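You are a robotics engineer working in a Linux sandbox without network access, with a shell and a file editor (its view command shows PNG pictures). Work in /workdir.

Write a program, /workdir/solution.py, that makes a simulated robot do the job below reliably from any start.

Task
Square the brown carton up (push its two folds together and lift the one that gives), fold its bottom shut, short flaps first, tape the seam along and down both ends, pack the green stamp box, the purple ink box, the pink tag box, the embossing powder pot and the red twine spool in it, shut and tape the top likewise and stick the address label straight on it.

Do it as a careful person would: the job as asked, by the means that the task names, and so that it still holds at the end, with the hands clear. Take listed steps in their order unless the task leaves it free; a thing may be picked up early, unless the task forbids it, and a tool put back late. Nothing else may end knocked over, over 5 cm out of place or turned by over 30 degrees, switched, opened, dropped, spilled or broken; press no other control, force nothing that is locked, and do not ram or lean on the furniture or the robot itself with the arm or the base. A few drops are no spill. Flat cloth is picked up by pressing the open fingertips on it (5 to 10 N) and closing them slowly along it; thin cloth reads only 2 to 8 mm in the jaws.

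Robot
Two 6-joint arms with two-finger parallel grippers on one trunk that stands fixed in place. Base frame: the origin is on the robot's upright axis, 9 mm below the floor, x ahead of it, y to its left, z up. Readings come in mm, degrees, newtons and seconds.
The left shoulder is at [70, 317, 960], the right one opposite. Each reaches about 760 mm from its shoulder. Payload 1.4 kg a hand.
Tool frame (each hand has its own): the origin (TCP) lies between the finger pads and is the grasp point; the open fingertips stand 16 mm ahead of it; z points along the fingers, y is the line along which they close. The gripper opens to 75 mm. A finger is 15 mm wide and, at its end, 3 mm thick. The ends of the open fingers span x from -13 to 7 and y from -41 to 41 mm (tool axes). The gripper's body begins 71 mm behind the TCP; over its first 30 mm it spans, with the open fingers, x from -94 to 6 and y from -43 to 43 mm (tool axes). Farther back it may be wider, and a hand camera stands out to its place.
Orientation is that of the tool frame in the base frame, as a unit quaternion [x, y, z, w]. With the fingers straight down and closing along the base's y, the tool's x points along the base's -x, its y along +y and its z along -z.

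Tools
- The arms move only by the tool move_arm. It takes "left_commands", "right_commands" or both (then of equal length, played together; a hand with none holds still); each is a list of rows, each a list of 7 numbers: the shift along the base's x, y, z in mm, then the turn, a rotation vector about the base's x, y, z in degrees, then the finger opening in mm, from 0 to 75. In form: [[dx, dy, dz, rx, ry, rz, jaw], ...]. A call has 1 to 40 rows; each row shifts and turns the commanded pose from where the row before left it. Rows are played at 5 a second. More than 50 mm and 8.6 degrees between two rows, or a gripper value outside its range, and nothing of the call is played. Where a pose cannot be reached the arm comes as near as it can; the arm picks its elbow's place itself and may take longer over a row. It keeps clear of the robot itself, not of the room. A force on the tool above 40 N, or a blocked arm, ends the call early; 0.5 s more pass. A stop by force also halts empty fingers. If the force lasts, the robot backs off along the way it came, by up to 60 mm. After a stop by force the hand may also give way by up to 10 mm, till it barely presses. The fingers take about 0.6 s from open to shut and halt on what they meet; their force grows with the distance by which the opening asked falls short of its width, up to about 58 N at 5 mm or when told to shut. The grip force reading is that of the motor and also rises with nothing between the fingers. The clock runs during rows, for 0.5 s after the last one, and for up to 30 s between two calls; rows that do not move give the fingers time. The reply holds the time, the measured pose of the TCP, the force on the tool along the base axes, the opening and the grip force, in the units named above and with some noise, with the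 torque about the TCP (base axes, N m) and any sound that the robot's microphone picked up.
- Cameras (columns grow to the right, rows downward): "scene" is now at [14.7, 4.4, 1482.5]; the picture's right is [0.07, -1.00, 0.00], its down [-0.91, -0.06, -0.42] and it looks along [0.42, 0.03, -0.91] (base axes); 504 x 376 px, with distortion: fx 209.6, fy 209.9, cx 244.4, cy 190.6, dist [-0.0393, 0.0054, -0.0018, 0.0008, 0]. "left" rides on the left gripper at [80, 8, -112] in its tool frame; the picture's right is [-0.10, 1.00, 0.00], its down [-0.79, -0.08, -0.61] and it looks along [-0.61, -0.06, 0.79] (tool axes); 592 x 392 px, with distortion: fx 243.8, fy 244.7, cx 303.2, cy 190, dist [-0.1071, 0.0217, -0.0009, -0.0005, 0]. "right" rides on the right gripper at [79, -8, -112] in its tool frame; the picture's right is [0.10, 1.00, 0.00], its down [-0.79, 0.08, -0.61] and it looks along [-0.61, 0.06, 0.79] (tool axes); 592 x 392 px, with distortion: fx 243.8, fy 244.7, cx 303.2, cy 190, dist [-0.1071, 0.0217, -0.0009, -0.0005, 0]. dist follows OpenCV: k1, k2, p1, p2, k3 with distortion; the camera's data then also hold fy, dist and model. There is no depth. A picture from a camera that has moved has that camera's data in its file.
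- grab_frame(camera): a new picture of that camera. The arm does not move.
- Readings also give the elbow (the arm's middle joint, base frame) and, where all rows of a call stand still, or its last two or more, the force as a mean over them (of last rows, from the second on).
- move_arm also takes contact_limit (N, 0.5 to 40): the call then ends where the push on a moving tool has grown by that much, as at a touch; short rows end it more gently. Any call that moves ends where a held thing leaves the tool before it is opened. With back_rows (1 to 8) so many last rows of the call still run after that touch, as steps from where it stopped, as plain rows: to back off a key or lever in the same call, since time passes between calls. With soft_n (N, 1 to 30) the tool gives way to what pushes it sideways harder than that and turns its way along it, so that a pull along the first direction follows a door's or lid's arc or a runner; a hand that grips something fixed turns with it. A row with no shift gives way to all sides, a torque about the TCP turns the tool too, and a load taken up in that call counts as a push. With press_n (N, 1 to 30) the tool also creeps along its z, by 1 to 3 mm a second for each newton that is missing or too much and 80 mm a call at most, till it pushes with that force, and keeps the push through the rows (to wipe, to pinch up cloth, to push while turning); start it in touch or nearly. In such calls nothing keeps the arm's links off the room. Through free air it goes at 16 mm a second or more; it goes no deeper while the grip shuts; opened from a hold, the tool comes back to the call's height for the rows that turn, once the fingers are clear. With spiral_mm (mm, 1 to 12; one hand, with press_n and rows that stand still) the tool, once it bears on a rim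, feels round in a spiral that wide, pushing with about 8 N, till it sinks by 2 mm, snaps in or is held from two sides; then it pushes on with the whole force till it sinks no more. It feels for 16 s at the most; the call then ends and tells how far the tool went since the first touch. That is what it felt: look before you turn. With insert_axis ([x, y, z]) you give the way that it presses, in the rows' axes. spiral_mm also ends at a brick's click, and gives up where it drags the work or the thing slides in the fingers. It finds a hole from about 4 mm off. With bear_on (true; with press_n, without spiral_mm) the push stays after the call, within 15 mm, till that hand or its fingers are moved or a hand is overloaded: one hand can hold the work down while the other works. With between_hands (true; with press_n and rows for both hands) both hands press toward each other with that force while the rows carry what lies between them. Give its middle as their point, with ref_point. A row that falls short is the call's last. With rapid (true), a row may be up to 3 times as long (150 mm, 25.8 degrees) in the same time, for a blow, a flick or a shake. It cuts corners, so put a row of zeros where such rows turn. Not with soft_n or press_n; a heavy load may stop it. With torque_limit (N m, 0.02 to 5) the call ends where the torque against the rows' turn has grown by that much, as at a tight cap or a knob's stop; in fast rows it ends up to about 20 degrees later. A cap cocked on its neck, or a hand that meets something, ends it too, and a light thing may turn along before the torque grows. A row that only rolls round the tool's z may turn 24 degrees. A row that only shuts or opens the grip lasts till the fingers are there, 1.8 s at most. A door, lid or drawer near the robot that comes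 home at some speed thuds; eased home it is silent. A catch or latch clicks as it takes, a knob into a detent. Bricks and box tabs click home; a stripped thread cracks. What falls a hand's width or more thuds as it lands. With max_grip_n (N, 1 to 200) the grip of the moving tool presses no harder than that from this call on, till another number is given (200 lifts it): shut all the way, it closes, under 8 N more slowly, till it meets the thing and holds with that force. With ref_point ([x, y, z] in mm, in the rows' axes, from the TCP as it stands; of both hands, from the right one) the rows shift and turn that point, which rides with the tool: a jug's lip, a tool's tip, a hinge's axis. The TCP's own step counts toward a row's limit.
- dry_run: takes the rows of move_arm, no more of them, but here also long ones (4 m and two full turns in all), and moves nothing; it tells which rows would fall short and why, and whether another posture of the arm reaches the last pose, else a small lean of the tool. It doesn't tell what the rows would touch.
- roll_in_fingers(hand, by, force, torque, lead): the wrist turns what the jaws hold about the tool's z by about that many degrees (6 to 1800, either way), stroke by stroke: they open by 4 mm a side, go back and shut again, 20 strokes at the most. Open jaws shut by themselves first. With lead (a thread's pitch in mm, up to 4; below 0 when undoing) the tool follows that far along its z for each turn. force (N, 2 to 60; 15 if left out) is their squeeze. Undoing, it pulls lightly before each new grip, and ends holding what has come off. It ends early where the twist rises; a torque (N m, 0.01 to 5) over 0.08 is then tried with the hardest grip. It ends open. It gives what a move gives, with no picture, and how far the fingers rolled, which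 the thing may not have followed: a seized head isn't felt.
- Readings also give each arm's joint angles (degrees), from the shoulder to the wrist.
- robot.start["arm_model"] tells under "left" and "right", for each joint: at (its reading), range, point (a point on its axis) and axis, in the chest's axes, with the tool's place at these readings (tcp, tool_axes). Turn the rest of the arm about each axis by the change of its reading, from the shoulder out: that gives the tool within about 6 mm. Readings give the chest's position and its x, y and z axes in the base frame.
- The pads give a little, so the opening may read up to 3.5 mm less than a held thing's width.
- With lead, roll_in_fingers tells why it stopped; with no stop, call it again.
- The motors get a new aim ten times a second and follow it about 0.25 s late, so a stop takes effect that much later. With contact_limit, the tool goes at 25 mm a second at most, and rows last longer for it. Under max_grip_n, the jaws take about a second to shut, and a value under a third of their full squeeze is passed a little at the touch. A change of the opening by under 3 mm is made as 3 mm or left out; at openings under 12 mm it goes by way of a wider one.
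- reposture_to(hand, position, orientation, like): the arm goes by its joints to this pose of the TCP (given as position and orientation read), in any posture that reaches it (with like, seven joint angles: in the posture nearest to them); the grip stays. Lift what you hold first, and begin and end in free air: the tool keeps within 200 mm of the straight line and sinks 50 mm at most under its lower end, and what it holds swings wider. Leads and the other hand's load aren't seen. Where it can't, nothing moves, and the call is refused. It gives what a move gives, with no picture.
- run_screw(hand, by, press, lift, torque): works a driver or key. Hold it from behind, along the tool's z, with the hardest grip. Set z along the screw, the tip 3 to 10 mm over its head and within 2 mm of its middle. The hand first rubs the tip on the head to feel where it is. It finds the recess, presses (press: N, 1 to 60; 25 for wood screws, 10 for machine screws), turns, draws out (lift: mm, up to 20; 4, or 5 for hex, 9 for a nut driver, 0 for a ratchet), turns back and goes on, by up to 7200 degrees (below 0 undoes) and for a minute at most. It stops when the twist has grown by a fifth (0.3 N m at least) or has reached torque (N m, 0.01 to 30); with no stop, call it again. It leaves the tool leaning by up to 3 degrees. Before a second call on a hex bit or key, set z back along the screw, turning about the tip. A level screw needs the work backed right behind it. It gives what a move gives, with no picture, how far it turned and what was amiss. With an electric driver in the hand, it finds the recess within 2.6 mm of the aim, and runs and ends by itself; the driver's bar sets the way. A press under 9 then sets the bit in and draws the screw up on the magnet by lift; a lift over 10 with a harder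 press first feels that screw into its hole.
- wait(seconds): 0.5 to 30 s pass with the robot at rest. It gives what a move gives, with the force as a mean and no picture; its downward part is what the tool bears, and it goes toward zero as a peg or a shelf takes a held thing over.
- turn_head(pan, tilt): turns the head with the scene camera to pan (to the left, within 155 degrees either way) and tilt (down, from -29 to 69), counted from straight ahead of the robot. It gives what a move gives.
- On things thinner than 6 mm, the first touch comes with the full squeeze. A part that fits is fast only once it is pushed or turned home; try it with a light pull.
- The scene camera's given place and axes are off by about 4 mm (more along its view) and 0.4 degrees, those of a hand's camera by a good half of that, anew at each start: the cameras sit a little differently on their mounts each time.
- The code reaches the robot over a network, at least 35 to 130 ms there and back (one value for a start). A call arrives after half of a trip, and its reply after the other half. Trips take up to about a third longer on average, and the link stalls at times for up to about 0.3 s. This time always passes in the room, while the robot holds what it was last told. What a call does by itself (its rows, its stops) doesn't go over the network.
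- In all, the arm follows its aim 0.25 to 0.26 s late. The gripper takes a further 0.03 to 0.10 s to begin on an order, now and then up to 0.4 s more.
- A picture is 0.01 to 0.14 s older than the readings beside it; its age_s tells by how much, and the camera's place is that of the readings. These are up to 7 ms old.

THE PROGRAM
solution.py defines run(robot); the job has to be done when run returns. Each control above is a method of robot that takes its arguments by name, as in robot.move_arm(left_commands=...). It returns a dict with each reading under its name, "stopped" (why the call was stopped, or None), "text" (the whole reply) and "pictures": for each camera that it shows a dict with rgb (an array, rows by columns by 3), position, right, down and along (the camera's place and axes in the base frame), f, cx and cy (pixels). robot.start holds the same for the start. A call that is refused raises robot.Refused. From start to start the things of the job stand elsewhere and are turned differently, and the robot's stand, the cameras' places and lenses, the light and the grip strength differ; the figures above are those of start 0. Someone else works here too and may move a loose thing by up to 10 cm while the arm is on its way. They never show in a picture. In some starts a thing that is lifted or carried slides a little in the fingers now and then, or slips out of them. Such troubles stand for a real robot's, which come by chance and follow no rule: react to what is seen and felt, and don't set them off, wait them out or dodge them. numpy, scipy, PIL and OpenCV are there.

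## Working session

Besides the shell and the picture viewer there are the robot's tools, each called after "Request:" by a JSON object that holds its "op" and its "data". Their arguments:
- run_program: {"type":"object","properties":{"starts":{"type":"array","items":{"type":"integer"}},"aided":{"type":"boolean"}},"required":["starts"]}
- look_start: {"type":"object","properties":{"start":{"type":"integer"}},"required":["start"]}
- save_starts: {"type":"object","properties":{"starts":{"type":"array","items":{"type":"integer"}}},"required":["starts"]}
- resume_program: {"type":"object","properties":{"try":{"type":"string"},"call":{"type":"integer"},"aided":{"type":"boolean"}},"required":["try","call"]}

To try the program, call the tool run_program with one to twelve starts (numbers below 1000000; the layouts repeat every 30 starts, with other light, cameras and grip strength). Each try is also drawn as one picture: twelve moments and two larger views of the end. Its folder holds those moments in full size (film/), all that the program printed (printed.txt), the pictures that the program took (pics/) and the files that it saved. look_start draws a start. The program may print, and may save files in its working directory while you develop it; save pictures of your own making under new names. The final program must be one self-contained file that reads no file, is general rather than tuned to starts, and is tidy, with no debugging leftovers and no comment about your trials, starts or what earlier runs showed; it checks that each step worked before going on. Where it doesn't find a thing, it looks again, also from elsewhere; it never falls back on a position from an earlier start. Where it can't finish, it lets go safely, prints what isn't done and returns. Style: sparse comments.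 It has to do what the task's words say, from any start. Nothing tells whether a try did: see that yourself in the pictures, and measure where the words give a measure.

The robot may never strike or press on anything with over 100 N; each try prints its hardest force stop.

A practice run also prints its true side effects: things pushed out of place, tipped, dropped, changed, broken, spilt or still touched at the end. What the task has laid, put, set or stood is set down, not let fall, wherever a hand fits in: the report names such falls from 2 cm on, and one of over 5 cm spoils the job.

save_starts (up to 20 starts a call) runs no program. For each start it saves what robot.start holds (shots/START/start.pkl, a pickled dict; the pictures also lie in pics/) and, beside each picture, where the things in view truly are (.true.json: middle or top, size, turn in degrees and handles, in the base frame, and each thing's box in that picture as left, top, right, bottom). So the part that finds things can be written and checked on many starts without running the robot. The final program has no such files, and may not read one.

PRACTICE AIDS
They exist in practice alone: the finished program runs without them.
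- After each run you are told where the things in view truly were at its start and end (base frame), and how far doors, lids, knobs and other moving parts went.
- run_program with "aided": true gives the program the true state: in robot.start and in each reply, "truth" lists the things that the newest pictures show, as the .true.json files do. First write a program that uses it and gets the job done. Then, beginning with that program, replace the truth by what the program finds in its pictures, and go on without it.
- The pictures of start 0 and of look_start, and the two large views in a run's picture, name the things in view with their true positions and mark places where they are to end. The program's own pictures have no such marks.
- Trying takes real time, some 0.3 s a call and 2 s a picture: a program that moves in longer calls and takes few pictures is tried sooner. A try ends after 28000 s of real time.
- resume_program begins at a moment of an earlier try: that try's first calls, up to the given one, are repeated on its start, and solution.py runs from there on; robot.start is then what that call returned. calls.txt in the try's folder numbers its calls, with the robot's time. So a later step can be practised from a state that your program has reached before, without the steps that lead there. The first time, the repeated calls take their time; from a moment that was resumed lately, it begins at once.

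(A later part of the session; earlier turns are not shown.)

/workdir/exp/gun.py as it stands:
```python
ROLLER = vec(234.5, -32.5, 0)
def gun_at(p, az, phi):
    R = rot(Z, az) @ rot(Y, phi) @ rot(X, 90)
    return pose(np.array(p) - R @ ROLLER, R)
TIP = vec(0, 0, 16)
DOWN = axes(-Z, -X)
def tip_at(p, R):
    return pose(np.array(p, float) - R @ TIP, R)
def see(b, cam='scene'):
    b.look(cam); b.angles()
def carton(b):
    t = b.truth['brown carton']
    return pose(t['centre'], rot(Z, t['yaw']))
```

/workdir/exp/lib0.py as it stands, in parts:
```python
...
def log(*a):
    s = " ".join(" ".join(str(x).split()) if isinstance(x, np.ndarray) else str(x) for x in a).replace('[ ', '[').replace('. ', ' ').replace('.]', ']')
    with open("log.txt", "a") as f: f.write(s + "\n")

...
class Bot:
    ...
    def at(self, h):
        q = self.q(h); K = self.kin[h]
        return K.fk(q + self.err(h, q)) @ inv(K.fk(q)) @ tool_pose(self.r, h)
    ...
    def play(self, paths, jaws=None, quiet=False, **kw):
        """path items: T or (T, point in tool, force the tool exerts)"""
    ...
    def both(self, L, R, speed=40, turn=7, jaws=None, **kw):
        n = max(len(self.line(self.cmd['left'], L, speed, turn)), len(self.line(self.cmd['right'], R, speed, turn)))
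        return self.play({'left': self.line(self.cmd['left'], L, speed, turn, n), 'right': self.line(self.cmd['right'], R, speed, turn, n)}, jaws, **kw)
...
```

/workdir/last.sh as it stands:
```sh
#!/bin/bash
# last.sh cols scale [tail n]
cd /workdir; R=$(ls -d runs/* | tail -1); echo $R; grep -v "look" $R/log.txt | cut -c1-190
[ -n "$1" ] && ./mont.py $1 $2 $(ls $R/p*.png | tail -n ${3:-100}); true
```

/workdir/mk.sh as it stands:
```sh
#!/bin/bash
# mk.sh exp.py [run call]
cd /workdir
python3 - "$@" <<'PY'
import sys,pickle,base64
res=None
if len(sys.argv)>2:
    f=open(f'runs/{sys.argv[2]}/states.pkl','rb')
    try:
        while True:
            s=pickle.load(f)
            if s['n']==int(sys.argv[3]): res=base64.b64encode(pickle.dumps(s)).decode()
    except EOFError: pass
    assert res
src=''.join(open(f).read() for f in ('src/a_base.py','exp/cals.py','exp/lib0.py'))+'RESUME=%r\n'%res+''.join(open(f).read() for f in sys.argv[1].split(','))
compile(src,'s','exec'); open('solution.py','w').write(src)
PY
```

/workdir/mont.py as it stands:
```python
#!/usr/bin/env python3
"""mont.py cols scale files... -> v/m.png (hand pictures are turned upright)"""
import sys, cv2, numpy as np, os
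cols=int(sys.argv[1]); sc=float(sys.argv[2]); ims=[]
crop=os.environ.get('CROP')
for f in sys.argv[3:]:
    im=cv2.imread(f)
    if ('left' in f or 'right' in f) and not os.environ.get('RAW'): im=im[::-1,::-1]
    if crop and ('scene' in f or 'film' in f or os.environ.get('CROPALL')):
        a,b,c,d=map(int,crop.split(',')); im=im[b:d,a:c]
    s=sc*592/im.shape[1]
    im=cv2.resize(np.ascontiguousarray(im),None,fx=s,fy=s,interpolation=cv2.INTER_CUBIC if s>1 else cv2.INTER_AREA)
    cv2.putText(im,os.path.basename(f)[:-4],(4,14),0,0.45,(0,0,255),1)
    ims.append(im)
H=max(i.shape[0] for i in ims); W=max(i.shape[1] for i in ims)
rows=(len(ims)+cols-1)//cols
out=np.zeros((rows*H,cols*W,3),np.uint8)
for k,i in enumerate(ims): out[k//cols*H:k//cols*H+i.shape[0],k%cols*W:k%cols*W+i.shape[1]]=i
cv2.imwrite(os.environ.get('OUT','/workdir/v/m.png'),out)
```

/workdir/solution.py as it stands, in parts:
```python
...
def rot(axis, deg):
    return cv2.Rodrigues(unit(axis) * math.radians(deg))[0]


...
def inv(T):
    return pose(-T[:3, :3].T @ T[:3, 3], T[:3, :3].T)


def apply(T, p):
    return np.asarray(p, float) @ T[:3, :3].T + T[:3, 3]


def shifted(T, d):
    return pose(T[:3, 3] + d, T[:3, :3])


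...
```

```bash
cd /workdir; ./last.sh 3 0.8 3
```

```text
runs/010_start9
18 t18 l [500 143 756] err [2.2 -2.7 3.6] [0.1 -0.4 -0.5] F [4 9 0] push [-0.2 -10.4 -2 ] w 0.0 
18 t18 r [485 -225 774] err [-0.3 3.1 -2.2] [0.2 0.2 0.1] F [10 -11 -4] push [0 9 0.4] w 0.0 
       BB=0 BT=0 BW=178 FB=0 LB=0 LT=0 LW=2 ([496.0, 43.0, 748.0], -93.0, 3)
20 t20 l [499 141 756] err [1.7 -4.4 3.8] [-0.1 -0.7 -0.5] F [4 13 2] push [-0.7 -14.9 -1.4] w 0.0 
20 t20 r [483 -223 775] err [-2.1 5 -1.4] [0.3 0.4 0.2] F [-8 -12 0] push [0.1 13.9 -0.1] w 0.0 
       BB=0 BT=0 BW=178 FB=0 LB=0 LT=0 LW=2 ([496.0, 43.0, 749.0], -93.0, 3)
22 t21 l [499 139 757] err [1 -6.7 4.7] [-0.5 -0.9 -0.8] F [10 19 1] push [-1 -19.7 -1 ] w 0.0 
22 t21 r [485 -220 776] err [0.2 7.5 -0.9] [1 -0.2 0.1] F [-2 -18 2] push [-0.4 18 0.2] w 0.0 
       BB=0 BT=0 BW=178 FB=0 LB=0 LT=0 LW=2 ([496.0, 43.0, 749.0], -93.0, 3)
24 t23 l [498 137 757] err [0.6 -8.4 5.1] [-0.8 -0.9 -1.3] F [5 23 -2] push [-1.3 -23.3 -0.6] w 0.0 
24 t23 r [487 -218 779] err [1.8 9.5 2.5] [1.2 -0.3 0.4] F [-5 -21 3] push [0.2 22.3 -1.1] w 0.0 
       BB=0 BT=0 BW=178 FB=0 LB=0 LT=0 LW=2 ([497.0, 43.0, 750.0], -92.0, 4)
26 t24 l [497 136 757] err [-0.3 -9.5 5 ] [-1.1 -0.6 -1.5] F [-8 26 1] push [-1.3 -27 -0.2] w 0.0 
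26 t24 r [487 -217 780] err [2.3 10.9 2.9] [1.3 -0.5 0.5] F [-1 -25 -0] push [-0.2 25.8 -0.8] w 0.0 
       BB=0 BT=0 BW=178 FB=0 LB=0 LT=0 LW=2 ([497.0, 43.0, 750.0], -92.0, 4)
28 t26 l [497 135 758] err [-0.4 -10.9 5.6] [-1.2 -0.7 -1.8] F [1 29 0] push [-1.3 -31 -0.1] w 0.0 
28 t26 r [489 -215 781] err [4 12.4 4.6] [2.1 -0.8 0.6] F [-6 -26 2] push [-0.1 29.6 -1.5] w 0.0 
       BB=0 BT=0 BW=178 FB=0 LB=0 LT=0 LW=2 ([497.0, 43.0, 751.0], -92.0, 4)
   EXTRA {'stops so far': 1, 'stopped in row 4 (left hand)': 'the arm was blocked (hand on something outside); the commanded pose is now the measured one'}
30 t28 l [497 143 755] err [-0.5 -2.3 3.1] [2.7 -1.1 -2.6] F [-1 0 -0] push [-1.3 -36.9 -0.5] w 0.0 stopped in row 4 (left hand): the arm was blocked (hand on something outside); the command
30 t28 r [494 -226 777] err [8.6 1.8 -0.1] [-2.2 -2.3 1.4] F [2 -1 1] push [-0.5 34.9 -0.8] w 0.0 stopped in row 4 (left hand): the arm was blocked (hand on something outside); the commanded
       BB=0 BT=0 BW=178 FB=0 LB=0 LT=0 LW=2 ([496.0, 38.0, 742.0], -91.0, 0)
       BB=0 BT=0 BW=178 FB=0 LB=0 LT=0 LW=2 ([496.0, 36.0, 742.0], -91.0, 0)
       BT=0 BW=178 LB=0 LT=0 LW=2 RT=0 RW=2 ([496.0, 35.0, 743.0], -91.0, 0)
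```

View /workdir/v/m.png

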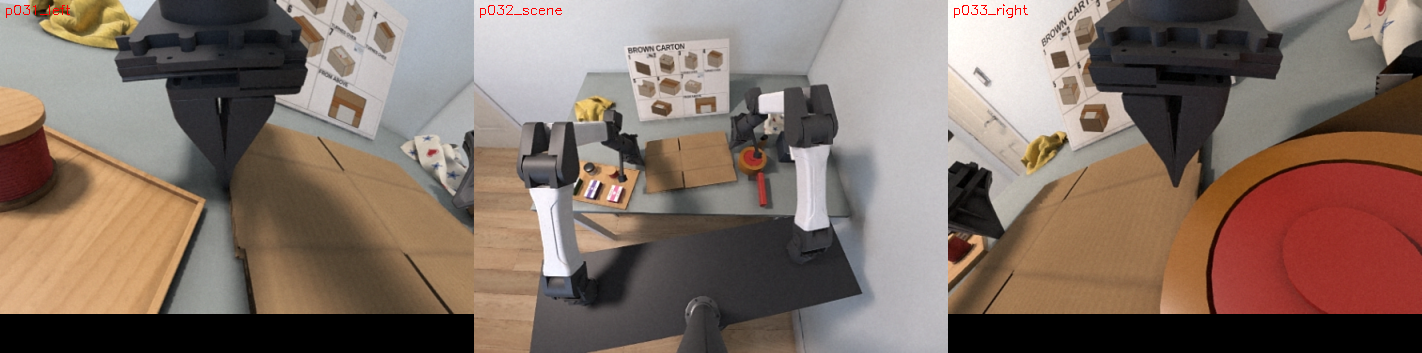

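```bash
cd /workdir; python3 - <<'EOF'
import pickle,glob,cv2,numpy as np
for f in sorted(glob.glob('runs/009_start9/p0*.pkl'))[8:]+sorted(glob.glob('runs/010_start9/p0*.pkl')):
    p=pickle.load(open(f,'rb'))
    print(f[5:8],f[-13:-4],[(t['name'][13:],t['now']) for t in p['truth'] if 'wall' in t['name']],end='; ')
p=pickle.load(open('runs/010_start9/p029_left.pkl','rb'))
for t in p['truth']:
    if 'wall' in t['name'] or t['name']=='brown carton': print(t)
a=cv2.imread('runs/009_start9/p013_left.png')[::-1,::-1][200:392,260:452]
b=cv2.imread('runs/006_start9/pics/004_right.png')[::-1,::-1][100:292,30:222]
c=cv2.imread('runs/007_start9/p008_left.png')[::-1,::-1][200:392,330:522]
cv2.imwrite('v/m.png',cv2.resize(np.hstack([a,b,c]),None,fx=3,fy=3,interpolation=cv2.INTER_CUBIC))
EOF
```

```text
009 017_right [('left wall', 2.0), ('back wall', 178.0)]; 009 p019_left [('left wall', 2.0), ('back wall', 178.0)]; 009 020_right [('left wall', 2.0), ('right wall', 2.0), ('back wall', 178.0)]; 009 p022_left [('left wall', 2.0), ('right wall', 2.0), ('back wall', 178.0)]; 009 023_right [('left wall', 2.0), ('right wall', 2.0), ('back wall', 178.0)]; 009 p025_left [('left wall', 2.0), ('right wall', 2.0), ('back wall', 178.0)]; 009 026_right [('left wall', 2.0), ('right wall', 2.0), ('back wall', 178.0)]; 009 p028_left [('left wall', 2.0), ('right wall', 2.0), ('back wall', 178.0)]; 009 029_right [('left wall', 2.0), ('right wall', 2.0), ('back wall', 178.0)]; 009 030_scene [('left wall', 2.0), ('right wall', 2.0), ('back wall', 178.0)]; 009 032_scene [('left wall', 2.0), ('right wall', 2.0), ('back wall', 178.0)]; 009 034_scene [('left wall', 2.0), ('right wall', 2.0), ('back wall', 178.0)]; 010 p019_left [('left wall', 2.0), ('back wall', 178.0)]; 010 p021_left [('left wall', 2.0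), ('back wall', 178.0)]; 010 p023_left [('left wall', 2.0), ('back wall', 178.0)]; 010 p025_left [('left wall', 2.0), ('back wall', 178.0)]; 010 p027_left [('left wall', 2.0), ('back wall', 178.0)]; 010 p029_left [('left wall', 2.0), ('back wall', 178.0)]; 010 p031_left [('left wall', 2.0), ('back wall', 178.0)]; 010 032_scene [('left wall', 2.0), ('back wall', 178.0)]; 010 033_right [('right wall', 2.0), ('left wall', 2.0), ('back wall', 178.0)]; {'name': 'brown carton', 'centre': [497.0, 43.0, 751.0], 'size': [210.0, 101.0, 4.0], 'yaw': -92.0, 'tilt': 4, 'foot_top_z': [741.0, 761.0]}
{'name': 'brown carton left wall', 'centre': [498.0, 73.0, 755.0], 'moves': 'turns', 'axis': [-1.0, 0.03, -0.01], 'pivot': [496.0, -2.0, 761.0], 'now': 2.0, 'shut_open': [90.0, 0.0]}
{'name': 'brown carton back wall', 'centre': [492.0, -106.0, 771.0], 'moves': 'turns', 'axis': [-1.0, 0.03, -0.01], 'pivot': [489.0, -211.0, 777.0], 'now': 178.0, 'shut_open': [90.0, 0.0]}
```

View /workdir/v/m.png

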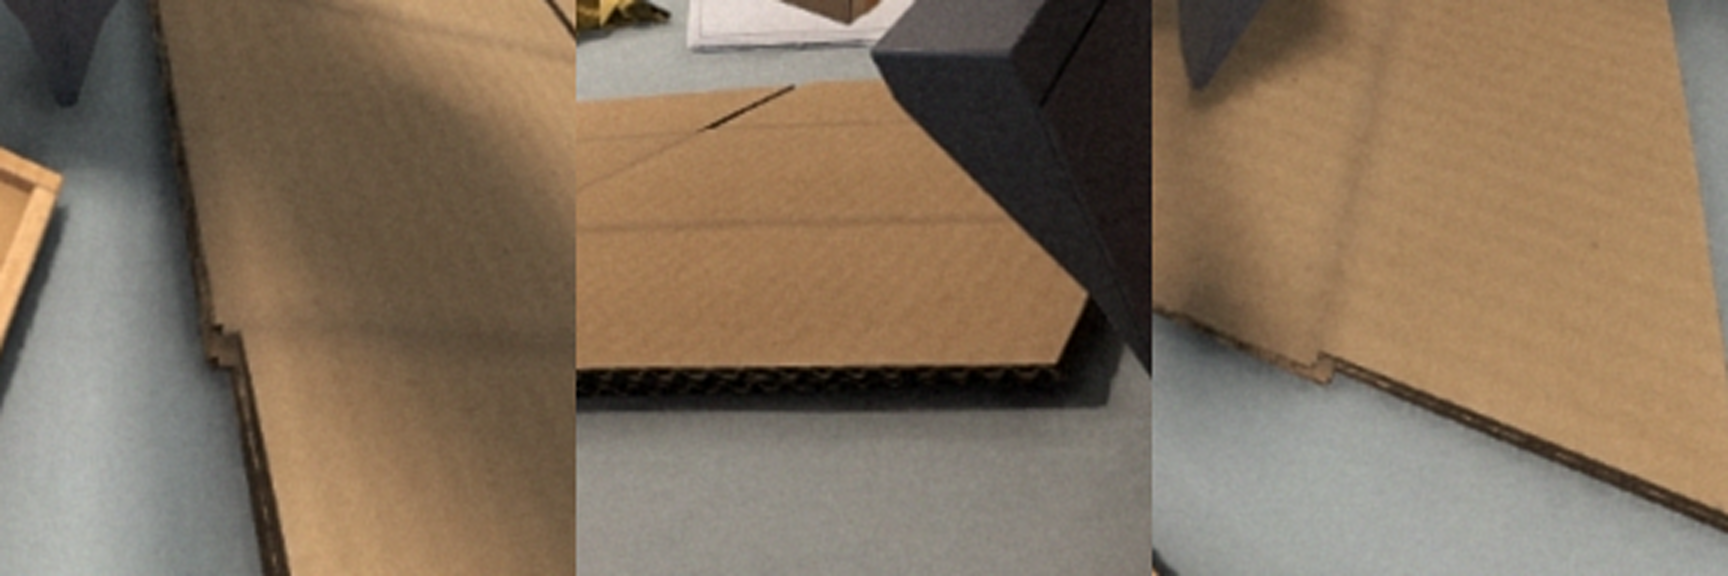

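```bash
cd /workdir
cat > exp/e8.py <<'EOF'
def run(robot):
    b = Bot(robot, 9)
    C = carton(b); C[2, 3] = 738
    def L(u, z, lean=35): return tip_at(apply(C, (u, 15, z)), rot(X, -lean) @ DOWN)
    def R(u, z, lean=35): return tip_at(apply(C, (u, 15, z)), rot(X, lean) @ DOWN)
    def tip(h): return apply(inv(C), apply(b.at(h), TIP))
    b.both(L(-122, 60), R(275, 90), jaws={'left': 0, 'right': 0})
    b.both(L(-118, -6), R(270, -6), speed=12); see(b, 'left'); see(b, 'right')
    zl, zr = tip('left')[2], tip('right')[2]; log('table', zl, zr)
    d = C[:3, 0]
    for dz in (1, 3, 4.5, 6, 7.5, 9):
        b.play({'left': [(L(-108, zl), TIP, -3 * Z)] * 4, 'right': [R(275, zr + dz - 2)] * 2 + [R(270, zr + dz), R(265, zr + dz)]}, quiet=True)
        l, r = L(-108, zl), R(258, zr + dz)
        b.play({'left': [(l, TIP, f * d - 3 * Z) for f in (0, 1, 2, 3, 4)], 'right': [(r, TIP, -f * d) for f in (0, 1, 2, 3, 4)]}, quiet=True)
        log('dz', dz, tip('left') - zl * Z, tip('right') - zr * Z)
        F = np.linspace(5, 26, 8)
        b.play({'left': [(l, TIP, f * d - 3 * Z) for f in F], 'right': [(shifted(r, (f - 5) * 0.8 * Z), TIP, -f * d) for f in F]})
        see(b, 'left'); log(b.truth['brown carton left wall']['now'])
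        if b.truth['brown carton left wall']['now'] > 5: break
        b.play({'left': [(l, TIP, f * d - 3 * Z) for f in F[::-2]], 'right': [(shifted(r, (f - 5) * 0.8 * Z), TIP, -f * d) for f in F[::-2]]}, quiet=True)
    see(b); see(b, 'right')
EOF
./mk.sh exp/gun.py,exp/e8.py 009_start9 10 && python3 fake.py 9
```

```text
(no output)
```

Request:
{"op": "resume_program", "data": {"try": "009_start9", "call": 10, "aided": true}}

```text
start 9: the program ran to its end; ended at 28 s after 15 calls; force stops 0; side effects: carton is still touched; carton right is still touched; picture: runs/011_start9/film.png
truly, at the start (base frame, mm): brown carton middle [471.0, 29.0, 742.0], turned -91.0 degrees; green stamp box middle [448.0, 426.0, 762.0], turned -21.0 degrees; brown carton inside top [426.0, 30.0, 819.0], turned -91.0 degrees; purple ink box middle [417.0, 344.0, 760.0], turned -21.0 degrees; pink tag box middle [385.0, 259.0, 758.0], turned -21.0 degrees; embossing powder pot middle [510.0, 358.0, 766.0], turned -21.0 degrees; red twine spool middle [476.0, 269.0, 767.0], turned -21.0 degrees; address label middle [432.0, -468.0, 816.0], turned -102.0 degrees; red tape gun middle [393.0, -287.0, 770.0], turned -11.0 degrees; label feeder middle [458.0, -474.0, 778.0], turned -102.0 degrees; brown carton right bottom flap middle [382.0, -150.0, 745.0], turned to -0.0 degrees (shut 90.0, open 0.0); brown carton back bottom flap middle [379.0, -119.0, 752.0], turned to 0.0 degrees (shut 90.0, open 0.0); order goods board middle [449.0, 327.0, 746.0], turned -21.0 degrees; brown carton back wall middle [468.0, -121.0, 752.0], turned to 178.0 degrees (shut 90.0, open 0.0); brown carton back top flap middle [556.0, -123.0, 752.0], turned to 0.0 degrees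 (shut 90.0, open 0.0)
truly, at the end (base frame, mm): brown carton middle [493.0, 44.0, 743.0], turned -89.0 degrees; green stamp box middle [448.0, 426.0, 762.0], turned -21.0 degrees; brown carton inside top [449.0, 43.0, 819.0], turned -89.0 degrees; purple ink box middle [417.0, 344.0, 760.0], turned -21.0 degrees; pink tag box middle [385.0, 259.0, 758.0], turned -21.0 degrees; embossing powder pot middle [510.0, 358.0, 766.0], turned -21.0 degrees; red twine spool middle [476.0, 269.0, 767.0], turned -21.0 degrees; address label middle [432.0, -468.0, 816.0], turned -102.0 degrees; brown carton left wall middle [493.0, 75.0, 761.0], turned to 10.9 degrees (shut 90.0, open 0.0); brown carton right wall middle [496.0, -136.0, 757.0], turned to 10.9 degrees (shut 90.0, open 0.0); brown carton left top flap middle [578.0, 76.0, 761.0], turned to 0.0 degrees (shut 90.0, open 0.0); brown carton back wall middle [495.0, -104.0, 775.0], turned to 169.1 degrees (shut 90.0, open 0.0); red tape gun middle [393.0, -287.0, 770.0], turned -11.0 degrees; brown carton back top flap middle [584.0, -102.0, 775.0], turned to 0.0 degrees (shut 90.0, open 0.0); brown carton right bottom flap middle [411.0, -137.0, 757.0], turned to -0.0 degrees (shut 90.0, open 0.0); brown carton left bottom flap middle [408.0, 74.0, 761.0], turned to -0.0 degrees (shut 90.0, open 0.0)
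truly, parts that move: brown carton right bottom flap turns from 90 (shut) to 0 (open) degrees: -0 at the start, -0 to -0 on the way, -0 at the end; brown carton back bottom flap turns from 90 (shut) to 0 (open) degrees: 0 at the start, 0 to 0 on the way, 0 at the end; brown carton back wall turns from 90 (shut) to 0 (open) degrees: 178 at the start, 169.1 to 178 on the way, 169.1 at the end; brown carton back top flap turns from 90 (shut) to 0 (open) degrees: 0 at the start, 0 to 0 on the way, 0 at the end; brown carton left wall turns from 90 (shut) to 0 (open) degrees: 2 at the start, 2 to 10.9 on the way, 10.9 at the end; brown carton front bottom flap turns from 90 (shut) to 0 (open) degrees: 0 at the start, 0 to 0.4 on the way, 0.4 at the end; brown carton left bottom flap turns from 90 (shut) to 0 (open) degrees: 0 at the start, 0 to 0 on the way, -0 at the end; brown carton left top flap turns from 90 (shut) to 0 (open) degrees: 0 at the start, 0 to 0 on the way, 0 at the end
```

```bash
cd /workdir; ./last.sh 3 0.8 3
```

```text
runs/011_start9
11 t13 l [519 163 813] err [0.4 -0.3 1.5] [0.3 -0.2 0.2] F [-11 0 1] push [-0.1 -0.3 -0.2] w 0.0 
11 t13 r [505 -253 839] err [0.4 -1.5 -1.7] [-0.5 -0.5 -0.2] F [-11 1 -1] push [-0.8 0.1 0.5] w 0.0 
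12 t15 l [519 161 752] err [1.2 1.5 7.3] [0.2 -0.4 0.1] F [-4 -0 3] push [0 -1.3 -1.7] w 0.0 
12 t15 r [507 -249 752] err [2.1 -2.1 6.4] [-0.3 -0.3 -0 ] F [-4 -1 4] push [0.4 1.4 -1.8] w 0.0 
       BT=0 BW=178 FT=0 LB=0 LT=0 LW=2 RB=0 ([499.0, 33.0, 742.0], -92.0, 0)
       BB=0 BT=0 BW=178 FT=0 LB=0 LT=0 LW=2 ([499.0, 33.0, 742.0], -92.0, 0)
table 1.2211641882521462 0.358212013496086
dz 1 [-109 15.4 0.5] [249.9 14.8 4.1]
17 t20 l [516 142 755] err [-1.8 -7.4 2.9] [-0.7 -0.1 -0.7] F [4 24 2] push [-1.1 -25 -2.7] w 0.0 
17 t20 r [508 -217 778] err [3.2 18 8.8] [2.7 -0.7 0.6] F [8 -24 -1] push [-0.2 23.3 0 ] w 0.0 
       BB=0 BT=0 BW=178 FB=0 LB=0 LT=0 LW=2 ([496.0, 47.0, 749.0], -91.0, 3)
2.0
dz 3 [-108 14.7 0.2] [251.4 13.4 5.1]
22 t28 l [515 141 755] err [-3 -8.9 2.8] [-1.1 0.7 -0.4] F [10 24 3] push [-0.8 -24.7 -2.7] w 0.0 
22 t28 r [510 -218 781] err [4.7 16.6 10 ] [2.8 -1 0.5] F [3 -22 2] push [-0 23.6 -0.4] w 0.0 
       BB=0 BT=0 BW=169 FB=0 LB=0 LT=0 LW=10 ([493.0, 44.0, 743.0], -89.0, 0)
10.9
       BB=0 BT=0 BW=169 LB=0 LT=0 LW=10 RB=0 ([493.0, 44.0, 743.0], -89.0, 0)
       BT=0 BW=169 LB=0 LT=0 LW=10 RB=0 RW=10 ([493.0, 44.0, 743.0], -89.0, 0)
```

View /workdir/v/m.png

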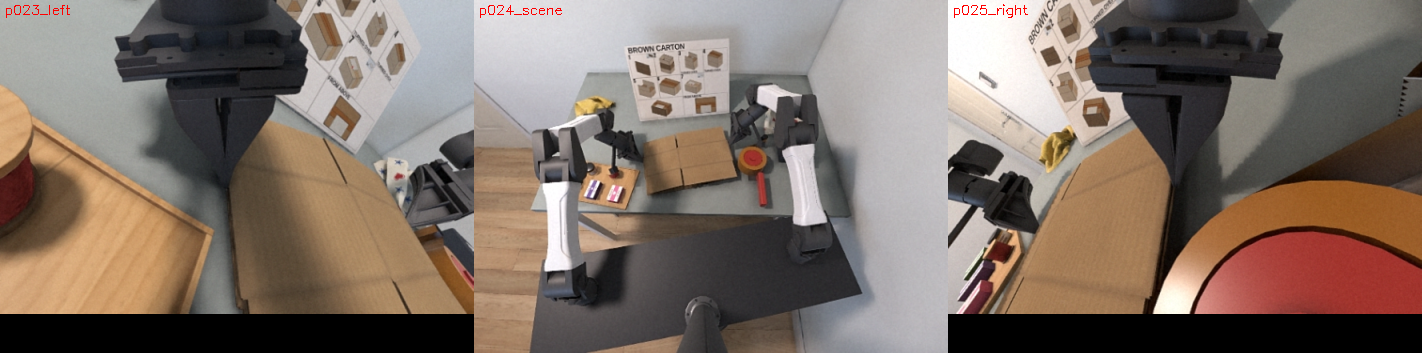

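```bash
cd /workdir && ls && cat src/a_base.py && cat exp/lib0.py
```

```text
__pycache__
exp
fake.py
last.sh
mk.sh
mont.py
pics
runs
shots
solution.py
src
start0
v
import math

import cv2
import numpy as np
from scipy.optimize import least_squares
from scipy.spatial.transform import Rotation

HANDS = ("left", "right")
X, Y, Z = np.eye(3)


def vec(*v):
    return np.array(v, float)


def unit(v):
    return np.asarray(v, float) / np.linalg.norm(v)


def rot(axis, deg):
    return cv2.Rodrigues(unit(axis) * math.radians(deg))[0]


def from_rotvec(deg):
    return cv2.Rodrigues(np.radians(np.asarray(deg, float)))[0]


def to_rotvec(R):
    return np.degrees(Rotation.from_matrix(R).as_rotvec())


def wrap(deg, period=360.0):
    return (deg + period / 2) % period - period / 2


def pose(p=(0, 0, 0), R=None):
    T = np.eye(4)
    T[:3, 3] = p
    if R is not None:
        T[:3, :3] = R
    return T


def inv(T):
    return pose(-T[:3, :3].T @ T[:3, 3], T[:3, :3].T)


def apply(T, p):
    return np.asarray(p, float) @ T[:3, :3].T + T[:3, 3]


def shifted(T, d):
    return pose(T[:3, 3] + d, T[:3, :3])


def axes(z, x):
    """Tool axes with the fingers along z and the camera's side toward x."""
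    z = unit(z)
    y = unit(np.cross(z, x))
    return np.column_stack([np.cross(y, z), y, z])


def blend(A, B, s):
    turn = to_rotvec(B[:3, :3] @ A[:3, :3].T)
    return pose(A[:3, 3] + s * (B[:3, 3] - A[:3, 3]), from_rotvec(s * turn) @ A[:3, :3])


class Kinematics:
    USED = [0, 1, 3, 4, 5, 6]

    def __init__(self, start, hand):
        m = start["arm_model"][hand]
        chest = pose(start["chest position"], np.array(start["chest axes"]).T)
        self.at = np.array(m["at"])[self.USED]
        self.low, self.high = np.array(m["range"])[self.USED].T
        self.points = apply(chest, np.array(m["point"])[self.USED])
        self.dirs = np.array([unit(chest[:3, :3] @ m["axis"][i]) for i in self.USED])
        R = Rotation.from_matrix(chest[:3, :3] @ np.array(m["tool_axes"]).T).as_matrix()
        self.tool = pose(apply(chest, m["tcp"]), R)

    def chain(self, q):
        """Tool pose, and a point and the direction of each joint's axis."""
        T = np.eye(4)
        points, dirs = [], []
        for p, d, a in zip(self.points, self.dirs, np.asarray(q) - self.at):
            points.append(T[:3, :3] @ p + T[:3, 3])
            dirs.append(T[:3, :3] @ d)
            R = cv2.Rodrigues(d * math.radians(a))[0]
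            T = T @ pose(p - R @ p, R)
        return T @ self.tool, np.array(points), np.array(dirs)

    def fk(self, q):
        return self.chain(q)[0]

    def jacobian(self, q):
        """Millimetres and degrees of the tool for each degree of a joint."""
        T, points, dirs = self.chain(q)
        return T, np.vstack([np.radians(np.cross(dirs, T[:3, 3] - points)).T, dirs.T])

    def ik(self, goal, q):
        """Joint angles near q, and by how many millimetres and degrees they miss."""
        q = np.array(q, float)
        weight = vec(1, 1, 1, 4, 4, 4)
        for _ in range(60):
            T, J = self.jacobian(q)
            e = np.r_[goal[:3, 3] - T[:3, 3], to_rotvec(goal[:3, :3] @ T[:3, :3].T)]
            if np.abs(e).max() < 0.02:
                break
            J = J * weight[:, None]
            step = np.linalg.solve(J.T @ J + 0.05 * np.eye(6), J.T @ (e * weight))
            q = np.clip(q + step * min(1.0, 20 / np.abs(step).max()), self.low, self.high)
        return q, np.linalg.norm(e[:3]), np.linalg.norm(e[3:])

import pickle, base64
np.set_printoptions(precision=1, suppress=True, linewidth=220)
def log(*a):
    s = " ".join(" ".join(str(x).split()) if isinstance(x, np.ndarray) else str(x) for x in a).replace('[ ', '[').replace('. ', ' ').replace('.]', ']')
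    with open("log.txt", "a") as f: f.write(s + "\n")

def tool_pose(r, h):
    return pose(r[h + "_position"], Rotation.from_quat(r[h + "_orientation"]).as_matrix())
KP = vec(80, 80, 80, 10, 10, 10)
class Bot:
    KEEP = ('raw', 'cmd', 'jaw', 'n', 'truth', 'load', 'qc', 'mem', 'bias', 'r')
    def __init__(self, robot, start):
        self.cal = CALS[str(start)]
        self.robot = robot
        self.r = robot.start
        self.kin = {h: Kinematics(MODEL, h) for h in HANDS}
        self.states = {}
        if RESUME:
            self.__dict__.update(pickle.loads(base64.b64decode(RESUME)))
            return
        self.raw = {h: tool_pose(self.r, h) for h in HANDS}
        self.cmd = {h: self.at(h) for h in HANDS}
        self.qc = {h: self.q(h) for h in HANDS}
        self.jaw = {h: 75 for h in HANDS}
        self.load = {h: None for h in HANDS}
        self.bias = {h: np.zeros(6) for h in HANDS}
        self.truth = {}; self.mem = {}
        self.n = 0
        self.note(self.r)
    def call(self, name, **kw):
        self.save()
        r = getattr(self.robot, name)(**kw); self.n += 1; self.note(r)
        if 'left_position' in r: self.r = {k: v for k, v in r.items() if k != 'pictures'}
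        extra = [k for k in r if k not in KNOWN and not k.endswith(KNOWN_END)]
        if extra: log('   EXTRA', {k: r[k] for k in extra})
        return r
    def save(self):
        pass
    def keep(self):
        with open('states.pkl', 'ab') as f: pickle.dump({k: getattr(self, k) for k in self.KEEP}, f)
    def note(self, r):
        for t in r.get('truth', []): self.truth[t['name']] = dict(t, n=self.n)
    def q(self, h):
        return np.array(self.r[h + '_joint angles'])[Kinematics.USED]
    def at(self, h):
        q = self.q(h); K = self.kin[h]
        return K.fk(q + self.err(h, q)) @ inv(K.fk(q)) @ tool_pose(self.r, h)
    def err(self, h, q):
        c = np.array(self.cal[h])
        return c[0] + c[1] * np.radians(q - vec(15, 20, 90, 50, 90, 10))
    def wait(self, s):
        r = self.call('wait', seconds=s); log(self.n, 'wait', [(r[h + '_ft_force'], r[h + '_wrist_torque']) for h in HANDS]); self.keep()
    def look(self, cam):
        r = self.call('grab_frame', camera=cam)
        log(self.n, 'look', cam)
        p = r['pictures'][cam]
        C = pose(p['position'], Rotation.from_matrix(np.column_stack([p['right'], p['down'], p['along']])).as_matrix())
        if cam != 'scene':
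            m = self.cal[cam][3]
            C = self.at(cam) @ inv(tool_pose(self.r, cam)) @ C @ pose(m[:3], from_rotvec(m[3:]))
        pickle.dump(dict(p, C=C, hands={h: self.at(h) for h in HANDS}, truth=r.get('truth')), open('p%03d_%s.pkl' % (self.n, cam), 'wb'))
        cv2.imwrite('p%03d_%s.png' % (self.n, cam), p['rgb'][..., ::-1])
        self.keep()
        return p
    def give(self, h, q, point, force):
        T, J = self.kin[h].jacobian(q)
        arm = T[:3, :3] @ point
        tau = (np.degrees(J[:3]).T @ force + J[3:].T @ np.cross(arm, force)) / 1000
        return np.degrees(tau / KP)
    def felt(self, h):
        q = self.q(h); d = self.qc[h] - q; pt = vec(0, 0, 16)
        if self.load[h]: d = d - self.give(h, q, self.load[h][0], self.load[h][1] * Z); pt = self.mem.get('tip', pt)
        A = np.array([self.give(h, q, pt, e) for e in np.eye(3)]).T
        return np.linalg.lstsq(A, d, rcond=None)[0]
    def play(self, paths, jaws=None, quiet=False, **kw):
        """path items: T or (T, point in tool, force the tool exerts)"""
        n = max(len(p) for p in paths.values())
        for h, j in (jaws or {}).items(): self.jaw[h] = j
        raws = {h: [] for h in paths}
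        for h, p in paths.items():
            q = self.qc[h]; K = self.kin[h]
            for T in p:
                push = None
                if isinstance(T, tuple): T, push = T[0], T[1:]
                o = self.err(h, q); K.at = K.at - o
                q, e, a = K.ik(T, q)
                K.at = K.at + o
                qq = q + self.bias[h]
                if self.load[h]: qq = qq + self.give(h, q, self.load[h][0], self.load[h][1] * Z)
                if push: qq = qq + self.give(h, q, *push)
                raws[h].append((T, K.fk(np.clip(qq, K.low + .3, K.high - .3)), qq))
                if e > 1 or a > 0.5:
                    log('UNREACHABLE', h, T[:3, 3], q, e, a); print('UNREACHABLE', h, T[:3, 3], q, e, a); return None
        for i in range(0, n, 40):
            args = {}
            for h, p in raws.items():
                p = list(p) + [p[-1]] * (n - len(p))
                rows = []
                for G, T, qq in p[i:i + 40]:
                    A = self.raw[h]
                    d, w = T[:3, 3] - A[:3, 3], to_rotvec(T[:3, :3] @ A[:3, :3].T)
                    s = min(1, 49 / (np.linalg.norm(d) + 1e-9), 8.5 / (np.linalg.norm(w) + 1e-9))
                    rows.append([float(x) for x in list(s * d) + list(s * w) + [self.jaw[h]]])
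                    self.cmd[h] = G; self.raw[h] = blend(A, T, s); self.qc[h] = qq
                args[h + '_commands'] = rows
            r = self.call('move_arm', **args, **kw)
            for h in paths:
                M = self.at(h); T = self.cmd[h]
                if not quiet or r['stopped']: log(self.n, 't%.0f' % r['time_s'], h[0], M[:3, 3].round(), 'err', M[:3, 3] - T[:3, 3], to_rotvec(M[:3, :3] @ T[:3, :3].T), 'F', np.array(r[h + '_ft_force']).round(), 'push', self.felt(h), 'w', r[h + '_width'], r['stopped'] or '')
            if r['stopped']:
                for h in paths: self.cmd[h] = self.at(h); self.raw[h] = tool_pose(r, h); self.qc[h] = self.q(h)
                self.keep()
                break
            self.keep()
        return r
    def line(self, A, B, speed=40, turn=7, n=1):
        d = B[:3, 3] - A[:3, 3]; w = to_rotvec(B[:3, :3] @ A[:3, :3].T)
        n = int(max(n, np.ceil(np.linalg.norm(d) / speed), np.ceil(np.linalg.norm(w) / turn)))
        return [blend(A, B, (i + 1) / n) for i in range(n)]
    def go(self, h, *Ts, jaw=None, speed=40, turn=7, push=None, **kw):
        p = []; A = self.cmd[h]
        for T in Ts:
            p += self.line(A, T, speed, turn); A = T
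        if push: p = [(T,) + push for T in p]
        return self.play({h: p}, None if jaw is None else {h: jaw}, **kw)
    def swing(self, h, T, jaw=None, seed=None):
        K = self.kin[h]
        q0 = K.ik(self.cmd[h], self.q(h))[0]; q1, e, a = K.ik(T, q0 if seed is None else seed)
        if e > 1 or a > .5: print('SWING unreachable', T[:3, 3], q1, e, a); return None
        n = 2
        while True:
            p = [K.fk(q0 + (q1 - q0) * i / n) for i in range(n + 1)]
            if all(len(self.line(A, B)) == 1 for A, B in zip(p, p[1:])): break
            n += 1
        return self.play({h: p[1:]}, None if jaw is None else {h: jaw})
    def both(self, L, R, speed=40, turn=7, jaws=None, **kw):
        n = max(len(self.line(self.cmd['left'], L, speed, turn)), len(self.line(self.cmd['right'], R, speed, turn)))
        return self.play({'left': self.line(self.cmd['left'], L, speed, turn, n), 'right': self.line(self.cmd['right'], R, speed, turn, n)}, jaws, **kw)
    def grip(self, h, jaw, **kw):
        return self.play({h: [self.cmd[h]] * 2}, {h: jaw}, **kw)
    def tell(self, *words):
        for n, t in self.truth.items():
            if any(w in n for w in words) and t['n'] == self.n:
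                log('     ', n.replace('brown carton', 'C'), {k: v for k, v in t.items() if k not in ('name', 'box', 'moves', 'shut_open', 'n')})
    def angles(self):
        log('      ', ' '.join('%s=%d' % (''.join(w[0] for w in n.split()[2:]).upper()[:2], t['now']) for n, t in sorted(self.truth.items()) if 'now' in t and t['n'] == self.n),
            *[(t['centre'], t['yaw'], t['tilt']) for n, t in self.truth.items() if n == 'brown carton' and t['n'] == self.n])
KNOWN = {'stopped', 'text', 'time_s', 'chest position', 'chest axes', 'head pan, tilt', 'truth', 'pictures', 'taken'}
KNOWN_END = ('_position', '_orientation', '_ft_force', '_wrist_torque', '_width', '_grasp_force', '_joint angles', '_elbow', "tool's z of", 'mean force')
```

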